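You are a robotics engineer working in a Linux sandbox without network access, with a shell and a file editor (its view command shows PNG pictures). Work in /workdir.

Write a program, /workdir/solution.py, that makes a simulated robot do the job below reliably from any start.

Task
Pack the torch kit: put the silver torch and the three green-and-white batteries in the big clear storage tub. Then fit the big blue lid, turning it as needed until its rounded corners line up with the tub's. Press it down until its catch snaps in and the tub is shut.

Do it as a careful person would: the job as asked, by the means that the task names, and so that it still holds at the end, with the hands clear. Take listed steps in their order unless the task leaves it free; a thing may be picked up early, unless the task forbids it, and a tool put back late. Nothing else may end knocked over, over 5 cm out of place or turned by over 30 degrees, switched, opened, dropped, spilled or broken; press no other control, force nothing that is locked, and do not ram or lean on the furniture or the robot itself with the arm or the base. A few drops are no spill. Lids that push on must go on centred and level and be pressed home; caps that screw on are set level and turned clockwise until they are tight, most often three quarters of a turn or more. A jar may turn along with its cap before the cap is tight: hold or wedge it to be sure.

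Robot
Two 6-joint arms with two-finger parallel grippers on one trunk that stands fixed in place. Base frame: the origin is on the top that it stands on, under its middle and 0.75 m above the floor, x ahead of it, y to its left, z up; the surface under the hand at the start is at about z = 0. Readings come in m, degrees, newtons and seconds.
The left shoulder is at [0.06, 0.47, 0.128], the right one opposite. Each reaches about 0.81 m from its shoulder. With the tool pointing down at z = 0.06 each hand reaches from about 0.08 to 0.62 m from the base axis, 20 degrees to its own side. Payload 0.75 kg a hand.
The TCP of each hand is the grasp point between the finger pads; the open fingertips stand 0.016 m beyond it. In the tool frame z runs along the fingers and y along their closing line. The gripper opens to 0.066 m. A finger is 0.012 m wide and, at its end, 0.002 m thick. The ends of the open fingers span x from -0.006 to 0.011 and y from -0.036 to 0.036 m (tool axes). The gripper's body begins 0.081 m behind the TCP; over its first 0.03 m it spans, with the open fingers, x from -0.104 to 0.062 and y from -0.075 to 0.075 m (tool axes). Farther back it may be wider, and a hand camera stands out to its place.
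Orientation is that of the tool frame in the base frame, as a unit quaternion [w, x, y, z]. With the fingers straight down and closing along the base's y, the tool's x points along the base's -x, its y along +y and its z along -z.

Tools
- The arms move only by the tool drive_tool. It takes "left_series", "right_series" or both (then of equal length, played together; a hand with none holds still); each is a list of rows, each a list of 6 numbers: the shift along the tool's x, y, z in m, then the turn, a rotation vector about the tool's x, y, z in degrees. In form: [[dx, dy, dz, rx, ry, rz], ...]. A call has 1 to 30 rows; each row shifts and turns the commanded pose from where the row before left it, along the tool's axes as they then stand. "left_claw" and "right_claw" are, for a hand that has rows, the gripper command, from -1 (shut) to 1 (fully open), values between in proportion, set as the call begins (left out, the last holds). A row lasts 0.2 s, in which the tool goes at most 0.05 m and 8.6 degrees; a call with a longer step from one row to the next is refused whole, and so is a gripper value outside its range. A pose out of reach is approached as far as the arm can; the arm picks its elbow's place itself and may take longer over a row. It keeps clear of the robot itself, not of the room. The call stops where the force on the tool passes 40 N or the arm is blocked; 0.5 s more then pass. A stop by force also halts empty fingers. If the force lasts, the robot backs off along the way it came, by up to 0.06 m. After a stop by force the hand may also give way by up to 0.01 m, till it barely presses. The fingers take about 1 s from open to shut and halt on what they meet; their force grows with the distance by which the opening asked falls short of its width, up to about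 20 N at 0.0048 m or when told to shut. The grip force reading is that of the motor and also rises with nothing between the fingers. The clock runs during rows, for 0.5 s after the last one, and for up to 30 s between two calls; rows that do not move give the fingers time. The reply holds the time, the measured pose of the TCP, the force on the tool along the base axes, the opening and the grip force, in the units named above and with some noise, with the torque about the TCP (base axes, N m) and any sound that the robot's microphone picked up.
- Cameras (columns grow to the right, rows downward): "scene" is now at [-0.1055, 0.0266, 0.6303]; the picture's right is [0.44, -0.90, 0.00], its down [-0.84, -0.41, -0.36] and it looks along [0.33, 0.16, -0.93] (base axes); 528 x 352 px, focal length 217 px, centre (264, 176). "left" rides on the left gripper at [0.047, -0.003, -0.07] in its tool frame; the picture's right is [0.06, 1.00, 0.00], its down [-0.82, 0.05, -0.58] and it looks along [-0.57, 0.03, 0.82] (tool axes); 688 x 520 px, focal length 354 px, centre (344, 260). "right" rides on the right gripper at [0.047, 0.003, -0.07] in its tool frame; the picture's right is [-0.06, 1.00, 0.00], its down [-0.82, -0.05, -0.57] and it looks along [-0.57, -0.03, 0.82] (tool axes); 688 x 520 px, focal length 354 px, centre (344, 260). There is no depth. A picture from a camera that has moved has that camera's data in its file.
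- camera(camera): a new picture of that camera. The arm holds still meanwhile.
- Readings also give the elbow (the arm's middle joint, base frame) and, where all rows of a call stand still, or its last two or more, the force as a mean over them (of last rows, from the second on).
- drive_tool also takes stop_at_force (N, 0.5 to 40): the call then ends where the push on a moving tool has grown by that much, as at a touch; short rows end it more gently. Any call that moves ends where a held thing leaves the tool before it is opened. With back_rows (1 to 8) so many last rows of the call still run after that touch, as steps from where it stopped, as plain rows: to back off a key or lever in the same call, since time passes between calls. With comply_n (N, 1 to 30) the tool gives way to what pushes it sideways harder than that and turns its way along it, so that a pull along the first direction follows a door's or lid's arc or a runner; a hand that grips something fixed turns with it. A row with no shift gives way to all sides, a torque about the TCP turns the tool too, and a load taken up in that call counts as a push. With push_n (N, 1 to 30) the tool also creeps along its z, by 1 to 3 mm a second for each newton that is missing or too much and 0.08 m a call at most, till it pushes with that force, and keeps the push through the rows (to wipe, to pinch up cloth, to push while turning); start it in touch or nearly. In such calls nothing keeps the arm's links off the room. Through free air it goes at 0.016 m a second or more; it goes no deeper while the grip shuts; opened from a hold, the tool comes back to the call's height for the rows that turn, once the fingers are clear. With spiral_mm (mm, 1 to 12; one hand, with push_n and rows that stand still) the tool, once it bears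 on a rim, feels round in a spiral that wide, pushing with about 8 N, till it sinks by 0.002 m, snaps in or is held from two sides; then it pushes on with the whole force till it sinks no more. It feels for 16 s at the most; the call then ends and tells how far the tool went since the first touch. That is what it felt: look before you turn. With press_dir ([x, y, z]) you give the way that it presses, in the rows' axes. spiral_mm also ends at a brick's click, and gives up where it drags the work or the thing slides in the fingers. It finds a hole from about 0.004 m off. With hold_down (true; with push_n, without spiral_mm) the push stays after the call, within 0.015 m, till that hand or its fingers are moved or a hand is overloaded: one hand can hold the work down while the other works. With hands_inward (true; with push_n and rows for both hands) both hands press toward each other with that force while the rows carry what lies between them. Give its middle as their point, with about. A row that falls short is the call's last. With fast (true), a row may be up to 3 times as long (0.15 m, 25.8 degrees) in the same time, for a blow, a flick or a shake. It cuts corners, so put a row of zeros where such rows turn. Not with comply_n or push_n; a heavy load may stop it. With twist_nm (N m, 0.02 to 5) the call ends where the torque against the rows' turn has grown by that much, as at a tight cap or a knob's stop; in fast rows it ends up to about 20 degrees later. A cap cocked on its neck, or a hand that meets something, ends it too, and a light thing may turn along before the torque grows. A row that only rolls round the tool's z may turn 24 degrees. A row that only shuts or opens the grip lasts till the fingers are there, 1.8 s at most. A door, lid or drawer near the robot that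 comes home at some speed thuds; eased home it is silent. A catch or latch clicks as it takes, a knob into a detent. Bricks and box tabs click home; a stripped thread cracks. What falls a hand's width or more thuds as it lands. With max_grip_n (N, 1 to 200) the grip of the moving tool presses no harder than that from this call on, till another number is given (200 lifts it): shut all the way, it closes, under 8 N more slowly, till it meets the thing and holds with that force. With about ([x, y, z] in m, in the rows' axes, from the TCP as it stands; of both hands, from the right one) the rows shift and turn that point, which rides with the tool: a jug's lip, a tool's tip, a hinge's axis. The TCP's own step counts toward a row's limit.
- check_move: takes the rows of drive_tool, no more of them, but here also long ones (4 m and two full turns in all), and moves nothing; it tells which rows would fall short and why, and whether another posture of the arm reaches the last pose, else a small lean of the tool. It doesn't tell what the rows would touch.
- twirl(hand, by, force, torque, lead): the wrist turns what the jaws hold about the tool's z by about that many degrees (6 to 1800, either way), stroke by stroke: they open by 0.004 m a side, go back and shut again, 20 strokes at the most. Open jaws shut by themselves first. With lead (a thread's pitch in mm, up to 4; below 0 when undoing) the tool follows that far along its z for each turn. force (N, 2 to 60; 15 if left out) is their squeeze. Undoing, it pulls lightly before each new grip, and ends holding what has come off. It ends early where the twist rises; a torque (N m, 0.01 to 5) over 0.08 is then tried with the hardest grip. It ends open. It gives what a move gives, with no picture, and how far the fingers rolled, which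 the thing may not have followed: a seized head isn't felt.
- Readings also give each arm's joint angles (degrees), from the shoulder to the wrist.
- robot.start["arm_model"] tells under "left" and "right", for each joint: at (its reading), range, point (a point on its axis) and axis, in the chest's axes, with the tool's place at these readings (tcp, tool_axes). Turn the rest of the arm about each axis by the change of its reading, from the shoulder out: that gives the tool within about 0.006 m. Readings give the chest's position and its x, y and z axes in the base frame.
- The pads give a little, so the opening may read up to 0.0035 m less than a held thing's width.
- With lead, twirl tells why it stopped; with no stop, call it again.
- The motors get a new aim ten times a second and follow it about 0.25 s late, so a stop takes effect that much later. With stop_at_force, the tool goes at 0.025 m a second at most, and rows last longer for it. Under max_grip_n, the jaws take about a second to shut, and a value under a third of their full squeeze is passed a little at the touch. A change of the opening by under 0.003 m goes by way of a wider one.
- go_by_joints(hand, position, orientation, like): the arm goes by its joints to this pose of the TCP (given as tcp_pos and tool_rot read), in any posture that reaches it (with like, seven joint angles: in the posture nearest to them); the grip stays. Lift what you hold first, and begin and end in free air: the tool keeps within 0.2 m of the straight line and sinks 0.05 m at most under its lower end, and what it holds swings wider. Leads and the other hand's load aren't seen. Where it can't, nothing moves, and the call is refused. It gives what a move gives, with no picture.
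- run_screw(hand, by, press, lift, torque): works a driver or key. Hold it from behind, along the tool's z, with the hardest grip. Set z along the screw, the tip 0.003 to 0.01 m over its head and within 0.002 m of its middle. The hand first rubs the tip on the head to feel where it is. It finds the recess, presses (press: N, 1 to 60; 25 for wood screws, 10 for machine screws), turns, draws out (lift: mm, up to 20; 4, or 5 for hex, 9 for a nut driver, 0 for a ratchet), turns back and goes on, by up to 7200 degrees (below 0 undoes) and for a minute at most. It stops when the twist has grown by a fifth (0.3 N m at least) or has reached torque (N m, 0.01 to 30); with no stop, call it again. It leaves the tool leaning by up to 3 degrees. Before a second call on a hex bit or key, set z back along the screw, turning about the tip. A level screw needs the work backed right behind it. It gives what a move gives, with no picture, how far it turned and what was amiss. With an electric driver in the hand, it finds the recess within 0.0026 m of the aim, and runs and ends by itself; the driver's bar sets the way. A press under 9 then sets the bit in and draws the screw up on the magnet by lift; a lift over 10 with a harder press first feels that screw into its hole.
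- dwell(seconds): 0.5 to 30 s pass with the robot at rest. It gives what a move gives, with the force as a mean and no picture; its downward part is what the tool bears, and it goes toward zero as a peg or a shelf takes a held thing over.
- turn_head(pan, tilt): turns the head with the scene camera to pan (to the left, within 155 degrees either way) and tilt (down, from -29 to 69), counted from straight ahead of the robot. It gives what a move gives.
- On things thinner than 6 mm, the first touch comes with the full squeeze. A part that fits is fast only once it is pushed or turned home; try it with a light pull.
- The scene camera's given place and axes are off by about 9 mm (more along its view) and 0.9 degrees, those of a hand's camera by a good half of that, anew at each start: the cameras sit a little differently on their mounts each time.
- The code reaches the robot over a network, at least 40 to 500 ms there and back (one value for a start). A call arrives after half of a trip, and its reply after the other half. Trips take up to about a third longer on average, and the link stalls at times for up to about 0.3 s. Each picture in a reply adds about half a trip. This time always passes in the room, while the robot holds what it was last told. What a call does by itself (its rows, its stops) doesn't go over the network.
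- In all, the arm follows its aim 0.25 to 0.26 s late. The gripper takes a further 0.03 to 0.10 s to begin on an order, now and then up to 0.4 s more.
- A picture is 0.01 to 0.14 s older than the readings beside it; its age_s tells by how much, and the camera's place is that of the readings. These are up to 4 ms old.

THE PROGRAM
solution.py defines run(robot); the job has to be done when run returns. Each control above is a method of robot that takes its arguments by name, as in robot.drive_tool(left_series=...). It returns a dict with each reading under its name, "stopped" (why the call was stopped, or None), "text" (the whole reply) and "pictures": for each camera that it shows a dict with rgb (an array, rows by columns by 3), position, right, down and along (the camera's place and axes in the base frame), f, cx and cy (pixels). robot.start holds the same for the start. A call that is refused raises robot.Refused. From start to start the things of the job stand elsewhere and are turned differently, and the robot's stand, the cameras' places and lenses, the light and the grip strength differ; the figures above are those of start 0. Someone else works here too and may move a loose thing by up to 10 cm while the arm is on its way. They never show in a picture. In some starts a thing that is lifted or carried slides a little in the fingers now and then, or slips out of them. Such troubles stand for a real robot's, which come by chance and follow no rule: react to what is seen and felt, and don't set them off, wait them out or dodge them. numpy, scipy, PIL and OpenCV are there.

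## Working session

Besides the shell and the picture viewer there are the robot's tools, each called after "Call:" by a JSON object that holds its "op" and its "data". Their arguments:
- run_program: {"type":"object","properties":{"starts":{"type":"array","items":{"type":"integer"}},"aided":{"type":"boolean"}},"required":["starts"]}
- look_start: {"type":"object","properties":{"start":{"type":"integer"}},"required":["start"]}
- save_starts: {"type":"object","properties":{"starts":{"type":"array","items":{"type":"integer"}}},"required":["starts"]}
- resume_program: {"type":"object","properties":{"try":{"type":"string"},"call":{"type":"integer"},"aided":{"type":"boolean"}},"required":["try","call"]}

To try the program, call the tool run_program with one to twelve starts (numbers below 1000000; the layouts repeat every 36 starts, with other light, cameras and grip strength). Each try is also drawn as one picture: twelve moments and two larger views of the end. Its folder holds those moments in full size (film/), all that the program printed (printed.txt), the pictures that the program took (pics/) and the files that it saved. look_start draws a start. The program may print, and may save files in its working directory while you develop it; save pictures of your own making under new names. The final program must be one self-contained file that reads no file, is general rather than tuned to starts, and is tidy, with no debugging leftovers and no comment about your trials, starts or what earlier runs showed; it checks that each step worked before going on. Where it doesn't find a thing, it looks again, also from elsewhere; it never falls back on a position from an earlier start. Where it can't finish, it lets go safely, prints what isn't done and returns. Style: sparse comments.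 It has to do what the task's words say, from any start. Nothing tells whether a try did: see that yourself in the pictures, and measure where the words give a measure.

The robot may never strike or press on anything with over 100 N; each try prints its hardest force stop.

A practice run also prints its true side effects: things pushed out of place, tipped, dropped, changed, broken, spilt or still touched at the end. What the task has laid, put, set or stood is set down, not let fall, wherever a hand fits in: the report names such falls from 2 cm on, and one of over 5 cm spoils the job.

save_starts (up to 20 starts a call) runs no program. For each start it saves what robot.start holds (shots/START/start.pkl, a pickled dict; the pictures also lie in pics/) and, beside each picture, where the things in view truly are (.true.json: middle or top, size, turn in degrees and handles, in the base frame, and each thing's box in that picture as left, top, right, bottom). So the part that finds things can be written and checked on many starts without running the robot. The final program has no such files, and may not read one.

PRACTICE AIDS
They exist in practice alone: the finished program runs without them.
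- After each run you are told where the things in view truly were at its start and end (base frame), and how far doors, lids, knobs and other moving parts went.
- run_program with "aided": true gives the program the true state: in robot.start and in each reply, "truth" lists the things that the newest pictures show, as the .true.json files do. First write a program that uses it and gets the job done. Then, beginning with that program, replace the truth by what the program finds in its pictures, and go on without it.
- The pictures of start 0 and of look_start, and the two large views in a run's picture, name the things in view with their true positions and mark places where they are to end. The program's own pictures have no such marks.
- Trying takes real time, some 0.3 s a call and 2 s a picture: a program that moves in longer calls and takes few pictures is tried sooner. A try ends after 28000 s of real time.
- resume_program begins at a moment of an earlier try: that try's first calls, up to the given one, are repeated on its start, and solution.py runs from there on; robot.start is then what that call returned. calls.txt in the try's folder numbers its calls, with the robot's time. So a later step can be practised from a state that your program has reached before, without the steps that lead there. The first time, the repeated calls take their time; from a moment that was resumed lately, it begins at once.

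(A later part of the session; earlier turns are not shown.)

```bash
cd /workdir; cat src/d_arm.py src/e_plan.py
```

```text
# ---------------------------------------------------------------- motion

# A joint stays behind its aim by its friction; the upper arm's friction and sag grow per metre of stretch.
PLAY, STRETCH_PLAY, STRETCH_SAG = rad([0.25, 0.2, 0.45, 0.2, 0.3, 0.3]), rad(2.2), rad(-4.0)
UPPER_ARM = np.eye(6)[1]
REST = rad([0, -33, 100, 0, 108, 0])


class Trouble(Exception):
    """A step went wrong and may be tried again."""


@contextmanager
def attempt(otherwise):
    try:
        yield
    except Trouble as trouble:
        print(f"{otherwise}: {trouble}")


class Link:
    """Calls the robot, keeps its latest readings and counts the snaps that it hears."""

    def __init__(self, robot):
        self.robot, self.readings, self.snaps = robot, robot.start, 0

    def call(self, control, **arguments):
        try:
            reply = getattr(self.robot, control)(**arguments)
        except self.robot.Refused as refusal:
            raise Trouble(f"{control} was refused: {refusal}")
        self.snaps += bool(re.search(r"heard:.*(snap|click)", reply["text"]))
        if "time_s" in reply:
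            self.readings = reply
        return reply

    def picture(self, eye):
        return Picture(eye, self.call("camera", camera=eye.name)["pictures"][eye.name])


@dataclass
class Station:
    """A pose to work in, the straight way down to it, and a stroke to be made from there."""
    arm: "Arm"
    p: np.ndarray
    r: np.ndarray
    lead: np.ndarray
    stroke: np.ndarray
    cost: float

    @property
    def entry(self):
        return self.arm.linkage.inverse(self.p + self.lead, self.r)

    def above(self, height):
        return self.p + self.lead * height / self.lead[2], self.r


class Arm:
    """Works in true angles, which differ from the readings by the offsets that its camera has revealed."""

    def __init__(self, name, link, room, rng):
        start = link.readings
        self.name, self.link, self.room, self.rng = name, link, room, rng
        self.linkage = Linkage(start["arm_model"][name], np.array(start["chest position"]))
        self.eye = Eye(name, start, self.linkage)
        self.base = BASE + [*self.linkage.shoulder[:2], 0, 0]
        self.aim = self.read
        self.load = None
        self.margin = 0.035

    @property
    def read(self):
        return self.linkage.inverse(*tool_pose(self.link.readings, self.name))

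    @property
    def q(self):
        return self.read + self.eye.error[:6]

    @property
    def pose(self):
        return self.linkage.forward(self.q)

    @property
    def held(self):
        return absolute(self.load, *self.pose)

    @property
    def width(self):
        return self.link.readings[self.name + "_width"]

    def radius(self, points):
        return norm((points - self.linkage.shoulder)[..., :2])

    def spheres(self, q=None):
        """The arm as an obstacle for the other one."""
        q = (self.q if q is None else q)[None]
        hand = np.vstack([finger_spheres(self.width)[::3], PALM, WRIST] + [thing_spheres(t) for t in [self.load] if t])
        links = self.linkage.links(q)[0]
        return np.vstack([np.column_stack([carried(hand, *self.linkage.forward(q))[0], hand[:, 3] + 0.015]),
                          np.column_stack([links, np.full(len(links), LINK + 0.015)])])

    def gaps(self, q):
        return self.room.gaps(self, q, self.width, self.load)

    def look(self):
        return self.link.picture(self.eye)

    def rows(self, aims):
        p, r = self.linkage.forward(np.asarray(aims))
        back = np.swapaxes(r[:-1], 1, 2)
        return np.hstack([(back @ np.diff(p, axis=0)[..., None])[..., 0], np.degrees(rotvec(back @ r[1:]))]).tolist()

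    def play(self, aims, opening=None, **options):
        if opening is not None:
            options[self.name + "_claw"] = float(2 * opening / OPEN - 1)
        stopped = self.link.call("drive_tool", **{self.name + "_series": self.rows(aims)}, **options)["stopped"]
        self.aim = self.read if stopped else aims[-1]
        if stopped and "as much as was asked" not in stopped:
            raise Trouble(stopped)
        return bool(stopped)

    def drive(self, path, **options):
        """Follows postures, leading each joint by its play. Tells whether a touch ended the move."""
        for first in range(0, len(path), 30):
            part = np.vstack([self.read, path[first:first + 30] - self.eye.error[:6]])
            stretch = self.linkage.stretch(part)[:, None] * UPPER_ARM
            sag, plays = STRETCH_SAG * stretch, PLAY + STRETCH_PLAY * stretch
            slack = [np.clip(self.aim - self.read - sag[0], -plays[0], plays[0])]
            for step, play in zip(np.diff(part, axis=0), plays[1:]):
                slack.append(np.clip(slack[-1] + 8 * step, -play, play))
            if self.play(part + sag + slack, **options):
                return True
            if self.miss(*self.linkage.forward(part[-1] + self.eye.error[:6])) > 0.04:
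                raise Trouble(f"the {self.name} arm fell short")
        return False

    def miss(self, p, r):
        here, axes = self.pose
        return norm(p - here) + 0.1 * norm(rotvec(r @ axes.T))

    def grip(self, opening, rows=5):
        self.play([self.aim] * (rows + 1), opening)

    def settle(self, p, r, within=0.001):
        goal = self.linkage.inverse(p, r)
        for _ in range(4):
            if self.miss(p, r) < within:
                break
            self.drive(np.linspace(self.q, goal, 3)[1:])

    def slide(self, p, r, step=0.005, **options):
        """Moves the tool along a straight line."""
        here, axes = self.pose
        count = int(max(norm(p - here), 0.25 * norm(rotvec(r @ axes.T))) / step) + 1
        return self.drive(self.linkage.inverse(*line(here, axes, p, r, np.arange(1, count + 1) / count)), **options)

    def lower(self, p, r, step=0.005, force=20):
        """Slides until something resists. A stretched arm is soft, and its friction drowns the force reading."""
        guard = {"stop_at_force": force} if self.q[2] > rad(42) else {}
        for again in range(4):
            before = self.pose[0]
            if not self.slide(p, r, step, **guard) or (again and norm(self.pose[0] - before) < 0.001):
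                break
        return self.pose[0][2] - p[2]

    def touch(self, p, r):
        """Comes to rest on a surface that is expected at a pose. Tells how much higher it lies."""
        short = self.lower(p - 0.003 * UP, r, 0.002, 13) - 0.003
        self.play(np.linspace(self.aim, self.read, 3))
        return short

    def press(self, force):
        """Leans straight down until the force has grown by so much, then eases off."""
        start, (p, r) = self.aim, self.linkage.forward(self.aim)
        if not self.play(self.linkage.inverse(p - np.arange(0, 0.04, 0.002)[:, None] * UP, r), stop_at_force=force):
            self.play(np.linspace(self.aim, start, 6))

    def sweep(self, states, to_angles, step):
        """Goes through waypoints, easing into and out of each."""
        path = []
        for a, b in zip(states, states[1:]):
            p, r = self.linkage.forward(to_angles(np.linspace(a, b, 20)))
            turns = norm(rotvec(np.swapaxes(r[:-1], 1, 2) @ r[1:]))
            count = int(1.5 * 19 * np.maximum(norm(np.diff(p, axis=0)), 0.28 * turns).max() / step) + 2
            shares = np.arange(1, count + 1)[:, None] / count
            if norm(b - a) > 1e-9:
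                path.append(to_angles(a + (b - a) * shares ** 2 * (3 - 2 * shares)))
        if path:
            self.drive(np.vstack(path))

    def go(self, goal):
        way = route(self.q, goal, self.gaps, JOINT_SCALE, self.margin, self.rng)
        if way is None:
            raise Trouble(f"no free way for the {self.name} arm")
        self.sweep([self.q, *way], lambda q: q, 0.025 if self.load else 0.036)

    def level_angles(self, load, states):
        """Postures that hold a load level at states of x, y, z and yaw."""
        r = turn("z", states[..., 3]) @ load.r.T
        return self.linkage.inverse(states[..., :3] - r @ load.p, r)

    def level_route(self, load, start, goal, ignore=()):
        """Waypoints on which a load stays level between two of its poses."""
        yaw = yaw_of(start.r)
        ends = np.array([[*start.p, yaw], [*goal.p, yaw + wrap(yaw_of(goal.r) - yaw)]])
        way = route(*ends, lambda states: self.room.gaps(self, self.level_angles(load, states), 0.02, load, ignore),
                    LEVEL_SCALE, self.margin, self.rng)
        return way and [ends[0], *way]

    def carry(self, goal):
        way = self.level_route(self.load, self.held, goal)
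        if way is None:
            raise Trouble(f"no free way for the {self.load.kind.name}")
        self.slide(*self.linkage.forward(self.level_angles(self.load, way[0])))
        self.sweep(way, lambda states: self.level_angles(self.load, states), 0.015)

    def holding(self, goal):
        """The tool pose that puts the load at a pose."""
        r = goal.r @ self.load.r.T
        return goal.p - r @ self.load.p, r

    def rise(self, height):
        """Goes straight up towards a height, as far as there is room."""
        p, r = self.pose
        path = self.linkage.inverse(p + np.arange(0, max(height - p[2], 0.001), 0.012)[:, None] * UP, r)
        gaps = self.gaps(path)
        free = np.cumprod((gaps > np.minimum(gaps[0] - 0.003, self.margin)).all(1)).astype(bool)
        self.drive(path[free][1:])

    def rest(self):
        if norm((self.q - REST) * JOINT_SCALE) > 0.02:
            self.go(REST)

    def reaches(self, station, opening):
        """Asks the robot whether its own body leaves room for a station near its base."""
        if self.radius(station.p) > 0.19:
            return True
        if abs(self.width - opening) > 0.004:
            self.grip(opening)
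        work = self.linkage.inverse(station.p - 0.003 * UP + np.linspace(0, station.stroke, 6), station.r)
        rows = self.rows(np.vstack([np.linspace(self.q, station.entry, 6), work]) - self.eye.error[:6])
        last_short = re.search(r"(\d+) \(row", self.link.call("check_move", **{self.name + "_series": rows})["text"])
        return not last_short or int(last_short[1]) < 6

    def stations(self, p, r, lead, cost, opening, load=None, ignore=(), keep=120, stroke=0.0):
        """Those of many poses that are free along their leads and a stroke, the cheapest and roomiest first."""
        def crowding(gaps):
            return np.where(gaps.min(-1) > 0.002, (3 * ramp(gaps, COMFORT, 0.002) ** 2).sum(-1), np.inf)

        def gaps(q):
            return self.room.gaps(self, q, opening, load, ignore, on_table=True)

        lead, stroke = np.broadcast_to(lead, p.shape), np.broadcast_to(stroke, p.shape)
        q, entry = self.linkage.inverse(p, r), self.linkage.inverse(p + lead, r)
        cost = cost + 2 * ramp(entry[:, 2], rad(60), rad(30))
        able = np.flatnonzero(np.minimum(self.linkage.spare(q), self.linkage.spare(entry)) > -0.04)
        able = able[np.argsort(cost[able])[:25 * keep]]
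        if not len(able):
            return []
        rough = cost[able] + crowding(gaps(q[able]))
        found = []
        for i in able[np.argsort(rough)[:min(keep, np.isfinite(rough).sum())]]:
            shifts = np.vstack([np.linspace(0, way, 9) for way in (lead[i], stroke[i]) if way.any()])
            tight = crowding(gaps(self.linkage.inverse(p[i] + shifts, r[i])).min(0))
            travel = 0.5 * norm((entry[i] - self.q) * JOINT_SCALE)
            found.append(Station(self, p[i], r[i], lead[i], stroke[i], cost[i] + tight + travel))
        return sorted((station for station in found if np.isfinite(station.cost)), key=lambda s: s.cost)

    def viewpoints(self, target, distances, slants, ignore=()):
        """Free postures from which the camera sees a point above the fingertips, and how clear each view is."""
        azimuth, spin, slant, distance = self.rng.uniform(
            [-np.pi, -np.pi, rad(slants[0]), distances[0]], [np.pi, np.pi, rad(slants[1]), distances[1]], (2500, 4)).T
        frame = turn("z", azimuth) @ turn("y", slant)
        r = frame @ turn("z", spin) @ DOWN @ turn("y", rad(16))
        away = distance[:, None] * frame[..., 2]
        q = self.linkage.inverse(target + away - r @ self.eye.mount[0], r)
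        keep = np.flatnonzero(self.linkage.spare(q) > 0.03)
        if len(keep):
            keep = keep[self.gaps(q[keep]).min(1) > self.margin]
        sight = target + np.linspace(0.15, 0.9, 8)[:, None] * away[keep, None]
        return q[keep], self.room.distances(sight, self, ignore)[..., 1:].min((1, 2), initial=1)

    def view(self, target, distances, slants, ignore=(), near=None):
        """Takes a picture of a point from a posture near the present or the given one."""
        q, clear = self.viewpoints(target, distances, slants, ignore)
        if not len(q):
            raise Trouble(f"no viewpoint for the {self.name} camera")
        travel = norm((q - (self.q if near is None else near)) * JOINT_SCALE)
        askew = self.linkage.forward(q)[1][:, 2, 1] ** 2
        self.go(q[np.argmin(travel + askew + 0.3 * ramp(clear, 0.04, 0))])
        return self.look()


# ---------------------------------------------------------------- grips and places

LID_CARRY = 0.165


@dataclass
class Style:
    """A kind of grip. Its offsets are along the thing, and its twists turn the jaws from straight across it."""
    width: float
    opening: float
    offsets: tuple
    rolls: tuple
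    twists: tuple = (0,)
    cost: float = 0.0


STYLES = {TORCH: [Style(0.0294, 0.054, (-0.015, -0.028), range(-35, 36, 7))],
          BATTERY: [Style(0.014, 0.032, (0, -0.009, 0.009, -0.018, 0.018), range(-24, 25, 6)),
                    Style(0.05, OPEN, (0,), (0,), (90,), 0.6),
                    Style(0.014, 0.032, (-0.013, 0.013, -0.018, 0.018), range(-24, 25, 8), (-25, 25), 1.5),
                    Style(0.014, 0.036, (-0.013, 0.013, -0.018, 0.018), range(-24, 25, 8), (-40, 40), 2.0)]}
BY_ONE_END = [Style(0.014, 0.032, (-0.015, 0.015), (0,))]


@dataclass
class Grip:
    station: Station
    thing: Thing
    load: Thing
    width: float
    opening: float

    def __post_init__(self):
        self.seen = replace(self.thing)

    def following(self, thing):
        """The same grip on the thing where it is now seen, and how far that moves the hand."""
        twist = wrap(yaw_of(thing.r) - yaw_of(self.seen.r), min(thing.kind.period, np.pi))
        p, r = thing.p + turn("z", twist) @ (self.station.p - self.seen.p), turn("z", twist) @ self.station.r
        moved = norm(p - self.station.p) + 0.02 * abs(twist)
        return replace(self, station=replace(self.station, p=p, r=r), thing=thing), moved


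def reach_down(r, opening):
    """How far the lowest corner of the fingertips lies below the TCP."""
    return np.abs(r[..., 2, :]) @ [0.006, opening / 2 + 0.002, TIP]


def grazing(r):
    """How flatly the hand's camera looks along the table, from 0 to 1."""
    return ramp(r[..., 2, 0], -0.3, -0.7)


def grips(arm, thing, styles, stroke=0.0):
    """Ways to take a lying torch or battery with the fingertips down on the table. Skewed jaws swing it round."""
    found = []
    for style in styles:
        if any(grip.station.cost < style.cost - 0.5 for grip in found):
            break
        flip, roll, pitch = grid([0, np.pi], rad(style.rolls), rad(np.arange(-56, 57, 7)))
        for twist, offset in product(rad(style.twists), style.offsets):
            swung = turn("z", wrap(twist, np.pi / 2)) @ thing.r
            held = replace(thing, p=thing.p + 0.75 * offset * (thing.r - swung)[:, 0], r=swung)
            r = attitude(yaw_of(thing.r) + twist + flip, roll, pitch)
            depth = (thing.kind.height - reach_down(r, style.width + 0.007)) / -r[:, 2, 2]
            p = held.p + offset * swung[:, 0] + depth[:, None] * r[..., 2]
            cost = (style.cost + 3.5 * roll ** 2 + 0.7 * pitch ** 2 + 20 * (roll * pitch) ** 2 + grazing(r)
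                    + 60 * (abs(offset) - abs(style.offsets[0])))
            for station in arm.stations(p, r, -0.075 * r[..., 2], cost, style.opening, None, [thing], 40, stroke):
                found.append(Grip(station, thing, relative(held, station.p, station.r), style.width, style.opening))
    return found


def places(grip, centre, span, lift, toward=None, ignore=()):
    """Ways to lay a held torch or battery down within a span of a point, or as near to another arm as may be."""
    arm, load, count = grip.station.arm, grip.load, 12000
    tilt = rad(35) * (load.kind is BATTERY and grip.width < 0.03)
    x, y, yaw, tilt, spin = arm.rng.uniform(-1, 1, (5, count)) * [[span], [span], [np.pi], [tilt], [rad(60)]]
    tilt[::2] = 0
    r = turn("z", yaw) @ turn("y", tilt) @ turn("x", spin) @ load.r.T
    sag = load.kind.height + load.kind.half_length * np.abs(np.sin(tilt))
    height = np.maximum(sag, reach_down(r, grip.width) + r[:, 2] @ load.p)
    p = centre + np.column_stack([x, y, height]) - r @ load.p
    cost = 2 * (1 + r[:, 2, 2]) + 3 * r[:, 2, 1] ** 2 + 120 * (height - load.kind.height)
    if toward:
        way = (p - toward.linkage.shoulder)[:, :2]
        cost += 3 + 15 * np.maximum(norm(way) - 0.48, 0) + np.sin(yaw - np.arctan2(way[:, 1], way[:, 0])) ** 2
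    lead = lift * (UP - arm.rng.uniform(0, 1, (count, 1)) * r[..., 2] * [1, 1, 0])
    return arm.stations(p, r, lead, cost, min(grip.width + 0.012, OPEN), load, [grip.thing, *ignore], keep=60)


def shoves(grip, battery):
    """Ways to push a battery away from the base with the side of a held one: end on, or hooked behind one end."""
    arm, load = grip.station.arm, grip.load
    end, side, skew, veer, overlap, spin, length = grid(
        [-1, 1], [-1, 1], rad([-10, 5, 20, 35, 50, 90]), rad([-10, 0, 14]), [0.016, 0.012, 0.008],
        rad([0, -12, 12, -24, 24]), [0.032, 0.045, 0.065, 0.09])
    sense, outward, end_on = end * side, yaw_of(battery.r) + np.pi * (end < 0), skew > rad(80)
    pointing, angle = outward + sense * (np.pi - skew), np.pi / 2 + skew - veer
    pushed_end, ahead = battery.p + BATTERY.half_length * heading(outward), heading(outward - sense * angle)
    reach = overlap + BATTERY.half_width * np.where(end_on, -1, np.sin(skew))
    run_up = 0.015 + BATTERY.half_width * np.cos(skew) + overlap * np.maximum(-np.sin(skew), 0)
    middle = (pushed_end + (reach - BATTERY.half_length)[:, None] * heading(pointing)
              - run_up[:, None] * heading(pointing + sense * np.pi / 2))
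    free_end = yaw_of(grip.thing.r) + np.pi * (load.p @ load.r[:, 0] < 0)
    r = turn("z", pointing) @ turn("x", spin) @ turn("z", -free_end) @ grip.station.r
    p = middle - r @ load.p
    p[:, 2] = reach_down(r, grip.width + 0.007)

    # Pushed end on, a battery slides along its axis; hooked, it trails after its end.
    way = np.linspace(0, np.minimum(length - 0.008, np.where(end_on, overlap / (np.abs(veer) + 0.01), 0.055)), 6)
    swing = np.where(end_on, 0, angle - 2 * np.arctan(np.tan(angle / 2) * np.exp(-way / 0.057)))
    ends = pushed_end + way[..., None] * np.where(end_on[:, None], -heading(outward), ahead)
    points = ends - np.array([0.005, 0.025, 0.045])[:, None, None, None] * heading(outward - sense * swing)
    to_base = to_spheres(points, [arm.base])
    to_rest = arm.room.distances(points[:, -1], arm, [battery, grip.thing])[..., [0, 1, 3]].min((0, 2))
    cost = (6 * length + 150 * (overlap.max() - overlap) + 6 * spin ** 2 + 3 * ramp(to_rest, 0.03, 0.005) ** 2
            + 2 * np.abs(angle - np.where(end_on, np.pi, rad(105)))
            + 5 * ramp(to_base[1, -1] + to_base[:, -1].max(0), 0.1, 0.04) ** 2)
    apt = (to_base.min((0, 1)) > min(to_base[:, 0].min() - 0.004, 0.008)) & (angle > rad(89))
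    lead, stroke = 0.05 * UP - 0.04 * heading(pointing), length[:, None] * ahead
    return arm.stations(p[apt], r[apt], lead[apt], cost[apt], grip.width, load, [battery, grip.thing], 90, stroke[apt])


def pinches(arm, lid):
    """Ways to take the lid by the middle of a side, leaning so that it hangs level."""
    side, flip, pitch = grid(np.arange(4) * np.pi / 2, [-1, 1], rad([-35, 35, -28, 28]))
    r = lid.r @ attitude(side - flip * np.pi / 2, flip * rad(8.5), pitch)
    p = lid.p + LID_RIM * heading(side) @ lid.r.T - 0.014 * r[..., 2]
    p[:, 2] = (lid.p + (LID_RIM * heading(side) + 0.003 * UP) @ lid.r.T)[:, 2] + reach_down(r, -0.004)
    stations = arm.stations(p, r, 0.05 * UP, 4 * (rad(35) - np.abs(pitch)), 0.035, ignore=[lid])
    return [Grip(station, lid, relative(lid, station.p, station.r), 0.017, 0.035) for station in stations]


def over(tub, lid, height):
    """The lid squarely above the tub, turned the least that lines its corners up."""
    quarters = np.round(yaw_of(tub.r.T @ lid.r) / LID.period)
    return Thing(LID, tub.p + height * tub.r[:, 2], tub.r @ turn("z", quarters * LID.period))


def misfit(tub, lid, height):
    """How far the lid's rim is from its place above the tub: sideways, and up or down."""
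    off = relative(lid, over(tub, lid, height).p, over(tub, lid, height).r)
    twist = rotvec(off.r)
    return norm(off.p[:2]) + 0.03 * abs(twist[2]), abs(off.p[2]) + 0.12 * norm(twist[:2])


def seats(grip, tub):
    """Ways to hold the lid on the tub, one for each quarter turn."""
    arm, lid = grip.station.arm, grip.thing
    quarters = turn("z", yaw_of(tub.r) + np.arange(4) * np.pi / 2)
    r = quarters @ grip.load.r.T
    p = tub.p + LID_SEAT * UP - r @ grip.load.p
    cost = 0.4 * np.abs(wrap(yaw_of(quarters) - yaw_of(lid.r))) + 4 * np.maximum(arm.radius(p) - 0.4, 0)
    return arm.stations(p, r, (LID_CARRY - LID_SEAT) * UP, cost, grip.opening, ignore=[lid, tub])


def presses(arm, lid, tub, spot):
    """Ways to press straight down on a spot of the lid with shut fingers."""
    yaw, pitch = grid(rad(np.arange(0, 360, 20)), rad([0, -10, 10, -20, 20]))
    r = attitude(yaw, 0 * yaw, pitch)
    p = spot + TIP * (UP * -r[:, 2, 2:] - r[..., 2] * [1, 1, 0])
    cost = 8 * pitch ** 2 + 3 * arm.radius(spot)
    return arm.stations(p, r, 0.04 * UP, cost, 0.0, ignore=[lid, tub])
```

```bash
cd /workdir; sed -n 1,330p src/f_job.py
```

```text
# ---------------------------------------------------------------- the job

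KIT = Counter({TORCH: 1, BATTERY: 3})
CRAMPED = 0.14


class Survey:
    """Finds the things and keeps track of them."""

    def __init__(self, robot):
        self.link, self.room, self.rng = Link(robot), Room(), np.random.default_rng(1)
        self.arms = self.room.arms = [Arm(name, self.link, self.room, self.rng) for name in ("left", "right")]
        self.head, self.facing = Eye("scene", robot.start), None
        self.sightings, self.landmarks, self.rejected = [], {}, []

    def overview(self, y):
        pan = round(np.degrees(np.arctan2(y, 0.55)) / 5) * 5
        if self.facing is None or abs(pan - self.facing) > 5:
            self.link.call("turn_head", pan=float(pan), tilt=62.0)
            self.facing = pan
        return self.link.picture(self.head)

    def use(self, arm):
        for other in self.arms:
            if other is not arm:
                other.rest()
        return arm

    def closest(self, point):
        return min(self.arms, key=lambda arm: arm.radius(point))

    def other(self, arm):
        return self.arms[arm is self.arms[0]]

    def tour(self, by_hand=True):
        """Pictures of the table with the middle and reach of what each covers: by the head, then by the hands."""
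        self.use(None)
        for y in (0.3, -0.25, 0.0):
            yield self.overview(y), np.array([0.17, y, 0]), np.array([0.25, 0.36, 0])
        for y, x in product((0.3, 0.45, 0.15, 0.58, 0.0, -0.2, -0.4), (0.3, 0.14, 0.0)) if by_hand else ():
            target = np.array([min(x, self.room.wall - 0.1), y, 0])
            with attempt("A view was left out"):
                yield self.use(self.closest(target)).view(target, (0.25, 0.36), (0, 40)), target, 0.16

    def find(self, kind):
        """The tub or the lid, anywhere on the table."""
        for picture, middle, reach in self.tour():
            for rough in search(picture, kind, middle - reach, middle + reach)[:1]:
                thing = fit(rough, [picture], 0.02, rad(5), upright=True)
                if thing.score > 60:
                    return thing
        raise Trouble(f"the {kind.name} was not found")

    def map_table(self):
        pictures = [self.overview(y) for y in (-0.25, 0.3)]
        self.room.wall = wall_in(pictures) or self.room.wall
        self.room.clutter = [spheres for picture in pictures for spheres in clutter_in(picture, self.room.wall)]

    def get_bearings(self):
        """Keeps high over the unknown table until the arms are calibrated and the things are found."""
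        room = self.room
        room.wall, room.level = max((arm.spheres() @ [1, 0, 0, 1]).max() for arm in self.arms), 0.23
        room.tub = self.find(TUB)
        self.map_table()
        room.level = TUB_TOP
        self.learn(self.overview(room.tub.p[1]))
        for arm in self.arms:
            self.calibrate(self.use(arm))
        self.use(None)
        self.check_tub([self.overview(room.tub.p[1])])
        room.lid = self.find(LID)
        self.map_table()
        room.level = 0.0

    def calibrate(self, arm):
        """Views the tub from many postures, to learn where a hand and its camera truly are."""
        postures, weights = [], np.array([1.5, 2.5, 1.5, 1, 1, 0.8])
        for slant in np.minimum(np.arange(20, 150, 8), 52):
            q, clear = arm.viewpoints(self.room.tub.p + 0.05 * UP, (0.27, 0.42), (0, slant), [self.room.tub])
            if not len(q):
                continue
            novelty = cdist(q * weights, postures * weights).min(1).clip(0, 1.6) if postures else 0
            postures.append(q[np.argmax(novelty - 1.5 * norm((q - arm.q) * JOINT_SCALE) + ramp(clear, 0, 0.06))])
            with attempt("A view was left out"):
                arm.go(postures[-1])
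                if self.learn(arm.look()) >= 7:
                    arm.margin = 0.02
                    return
        raise Trouble(f"the views of the {arm.name} camera do not agree")

    def learn(self, picture):
        """Adds a view of the tub to the calibration. Tells how many views of that camera agree with it."""
        seen = sight_tub(picture, self.room.tub, self.rng)
        if picture.eye is not self.head and norm(seen.p - self.room.tub.p) > 0.006:
            overview = self.overview(self.room.tub.p[1])
            if self.check_tub([overview], 0.006):
                self.learn(overview)
        self.sightings.append(Sighting(picture, seen, self.room.tub))
        calibrate(self.sightings)
        own = [each for each in self.sightings if each.picture.eye is picture.eye]
        for each in own:
            each.seen = max(each.seen, fit(each.landmark, [each.picture], 0.02, rad(5)), key=lambda seen: seen.score)
        calibrate(self.sightings)
        return sum(each.sound and norm(each.seen.p - each.landmark.p) < 0.004 for each in own)

    def check_tub(self, pictures, least=0.0, covered=False):
        """Brings the tub and its contents up to date if it has moved by more than a little; tells by how much."""
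        old, new = self.room.tub, sight(self.room.tub, pictures)
        if new.score < 60:
            if covered:
                return 0.0
            raise Trouble("the tub is not seen where it was")
        twist = wrap(yaw_of(new.r) - yaw_of(old.r), TUB.period)
        moved = norm(new.p - old.p) + 0.08 * abs(twist)
        if moved <= least:
            return 0.0
        for thing in self.packed():
            thing.p, thing.r = new.p + turn("z", twist) @ (thing.p - old.p), turn("z", twist) @ thing.r
        self.room.tub = Thing(TUB, new.p * [1, 1, 0], turn("z", yaw_of(old.r) + twist), new.score)
        return moved

    def in_tub(self, thing):
        return girth(*((thing.p - self.room.tub.p) @ self.room.tub.r)[:2]) < 0.097

    def packed(self, kind=None):
        return [thing for thing in self.room.things if self.in_tub(thing) and kind in (None, thing.kind)]

    def missing(self):
        return KIT - Counter(thing.kind for thing in self.packed())

    def loose(self):
        return [thing for thing in self.room.things if not self.in_tub(thing) and thing.kind in self.missing()]

    def strays(self, picture, middle, reach):
        """The torches and batteries that a picture shows on the table and that are not known yet."""
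        known = self.room.things + self.rejected * (picture.eye is self.head)
        return [thing for kind in KIT for thing in spot(picture, kind, middle, reach)
                if thing.p[0] < self.room.wall - 0.025 and not self.in_tub(thing)
                and all(norm(thing.p - other.p) > 0.8 * kind.half_length for other in known if other.kind is kind)]

    def find_kit(self):
        for view in self.tour():
            self.room.things += self.strays(*view)
            if not self.missing() - Counter(thing.kind for thing in self.loose()):
                return
        if not self.loose():
            raise Trouble("a part of the kit was not found")

    def examine(self, thing, picture):
        """Updates a thing from a close picture, or forgets it. Views that differ a little refine the calibration."""
        others = [other for other in self.room.things if other is not thing and other.kind is thing.kind]
        found = [seen for seen in spot(picture, thing.kind, thing.p, 0.12)
                 if all(norm(seen.p - other.p) > min(0.02, norm(seen.p - thing.p)) for other in others)
                 and not self.in_tub(seen)]
        if not found:
            self.room.forget(thing)
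            self.rejected.append(thing)
            raise Trouble(f"no {thing.kind.name} where one was expected")
        seen = max(found, key=lambda seen: seen.score - 3 * norm(seen.p - thing.p))
        same = thing in self.landmarks and norm(seen.p - thing.p) < 0.028 \
            and abs(wrap(yaw_of(seen.r) - yaw_of(thing.r), np.pi)) < rad(12)
        if not same:
            self.landmarks[thing] = lying(seen)
        # A flat view tells little about the distance.
        ray = (seen.p - picture.position) / norm(seen.p - picture.position)
        across = np.cross(ray, UP) / norm(ray[:2])
        upward, trust = np.cross(across, ray), ramp(-ray[2], 0.5, 0.8)
        seen.information = np.pad(np.outer(across, across) + trust ** 2 * np.outer(upward, upward),
                                  (0, 3)) / (0.1 * thing.kind.half_width) ** 2
        self.sightings.append(Sighting(picture, seen, self.landmarks[thing]))
        if same:
            calibrate(self.sightings)
        seen, away = self.sightings[-1].seen, np.cross(UP, across)
        ray = seen.p - picture.position
        hit = picture.position + ray * (thing.kind.height - picture.position[2]) / ray[2]
        thing.p = hit + (1 - trust) * ((self.landmarks[thing].p - hit) @ away) * away
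        thing.r, thing.score = turn("z", yaw_of(seen.r)), seen.score

    def take_stock(self, picture):
        """Updates the tub's contents from a picture. Gives those laid there that it does not show."""
        hidden = []
        for kind, count in KIT.items():
            laid = self.packed(kind)
            found = spot(picture, SEEN_IN_TUB[kind], self.room.tub.p, 0.09, TUB_FLOOR)
            for seen in [replace(seen, kind=kind) for seen in found if self.in_tub(seen)][:count]:
                match = min(laid, key=lambda thing: norm(thing.p - seen.p), default=None)
                laid = [thing for thing in laid if thing is not match]
                if not match or norm(match.p - seen.p) > 0.35 * kind.half_length:
                    self.room.forget(match)
                    self.room.put(seen)
            hidden += laid
        return hidden

    def look_into_tub(self):
        """Gives the things laid in the tub that none of several views shows."""
        arm, least = self.use(self.closest(self.room.tub.p)), None
        for slants in ((0, 20), (15, 30), (0, 30)):
            elsewhere = None if least is None else arm.q + self.rng.normal(0, 0.8, 6)
            picture = arm.view(self.room.tub.p, (0.3, 0.38), slants, [self.room.tub, *self.packed()], elsewhere)
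            self.check_tub([picture], 0.005)
            hidden = self.take_stock(picture)
            least = hidden if least is None else min(hidden, least, key=len)
            if not hidden and not self.missing():
                break
        return least

    def locate_lid(self):
        """Finds the lid however it lies: on the table, on the tub or leaning against it."""
        self.use(None)
        overview, guesses = self.overview(self.room.lid.p[1]), []
        for lift in (0.0, 0.05, LID_SEAT):
            guesses += search(overview, LID, np.array([0, -0.6]), np.array([0.4, 0.6]), 2, lift, 0.6)[:1]
        if not guesses:
            raise Trouble("the lid was not found")
        lid = self.room.lid = tumbled(guesses, [overview], self.rng)
        arm = self.closest(lid.p)
        arm.grip(0.01, 1)
        with self.room.expecting([[(*lid.p, 0.16)]]):
            picture = arm.view(lid.p, (0.36, 0.45), (0, 45), [lid])
        lid = tumbled([lid, *guesses], [overview, picture], self.rng)
        self.room.lid = lying(lid) if lid.p[2] < 0.012 else lid
        self.check_tub([overview, picture], 0.008, covered=True)


class Job(Survey):
    def __init__(self, robot):
        super().__init__(robot)
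        self.tries, self.taken_from = Counter(), None
        self.checked = self.lid_handled = self.closed = False

    # ---- handling

    def close_on(self, grip, opening):
        """Goes down until the fingertips touch, narrows the jaws, touches again and closes them."""
        station, arm = grip.station, grip.station.arm
        arm.lower(*station.above(0.02))
        arm.settle(*station.above(0.018), 0.004)
        arm.lower(*station.above(0.005), 0.003)
        for width in (min(grip.width + 0.007, OPEN), opening):
            if arm.touch(station.p, station.r) > 0.008:
                raise Trouble("the fingers came down on something")
            if grip.load.kind is BATTERY and norm((arm.pose[0] - station.p)[:2]) > 0.008:
                raise Trouble("the fingers did not get to the battery")
            arm.grip(width)

    def take(self, grip):
        arm = grip.station.arm
        self.close_on(grip, 0.0)
        if not -0.005 < arm.width - grip.width < 0.004:
            raise Trouble(f"the fingers missed the {grip.load.kind.name}")
        arm.load = grip.load
        self.taken_from = arm.held
        self.room.forget(grip.thing)
        arm.slide(*grip.station.above(0.05), 0.007)

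    def land(self, arm, p, r):
        """Lowers the load until it touches."""
        if arm.lower(p + 0.006 * UP, r) > 0.014:
            raise Trouble("something is in the way")
        arm.touch(p, r)
        if arm.width < EMPTY:
            raise Trouble(f"the {arm.load.kind.name} has left the fingers")

    def set_down(self, arm, p, r):
        self.land(arm, p, r)
        laid = arm.held
        arm.grip(min(arm.width + (0.016 if laid.kind is LID else 0.012), OPEN), 4)
        arm.load = None
        self.room.put(laid)

    def put_back(self, arm):
        p, r = arm.holding(self.taken_from)
        if arm.load.kind is LID:
            arm.rise(arm.pose[0][2] + max(LID_CARRY - arm.held.p[2], 0))
            arm.carry(replace(self.taken_from, p=self.taken_from.p + 0.04 * UP))
        else:
            arm.rise(0.16)
            arm.go(arm.linkage.inverse(p + 0.04 * UP, r))
        self.set_down(arm, p, r)
        arm.slide(p + 0.04 * UP, r)

    def recover(self):
        """Empties the hands and takes them up."""
        self.link.call("dwell", seconds=1.0)
        for arm in self.arms:
            if arm.load and arm.width < EMPTY:
                fallen, arm.load = lying(arm.held), None
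                if fallen.kind is LID or not self.in_tub(fallen):
                    self.room.put(fallen)
            if arm.load:
                self.put_back(arm)
            elif arm.pose[0][2] < 0.13:
                arm.grip(min(arm.width + 0.012, OPEN), 4)
            arm.rise(0.17)

    def insist(self, step, done, tries):
        upset = False
        for _ in range(tries):
            with attempt("Setback"):
                if upset:
                    self.recover()
                upset = True
                step()
                upset = False
                if done():
                    return True
        return False

    # ---- packing

    def destination(self, grip):
        """A place in the tub, or else one on the table from which the other arm can go on."""
        room, arm, thing = self.room, grip.station.arm, grip.thing
        floor, span = room.tub.p + TUB_FLOOR * UP, 0.014 if thing.kind is TORCH else 0.066
        found = places(grip, floor, span, 0.135)[:1]
        if not found and thing.kind is TORCH:
            found = places(grip, floor, span, 0.135, ignore=self.packed())[:1]
        heir = self.closest(room.tub.p)
        if not (found and found[0].cost < 3.5) and heir is not arm and heir.radius(thing.p) > 0.58:
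            between = np.array([0.17, room.tub.p[1] + 0.14 * np.sign(thing.p[1] - room.tub.p[1]), 0])
            found += [place for place in places(grip, between, 0.08, 0.06, heir)
                      if not self.in_tub(place) and heir.radius(place.p) < 0.57][:1]
        return min(found, key=lambda place: place.cost, default=None)

    def plan_move(self, thing):
        """The grip on a thing and the place for it that are the easiest together, if there are any."""
        options = [grip for arm in self.arms for grip in grips(arm, thing, STYLES[thing.kind])]
        best, least, tried = None, np.inf, {arm: set() for arm in self.arms}
```

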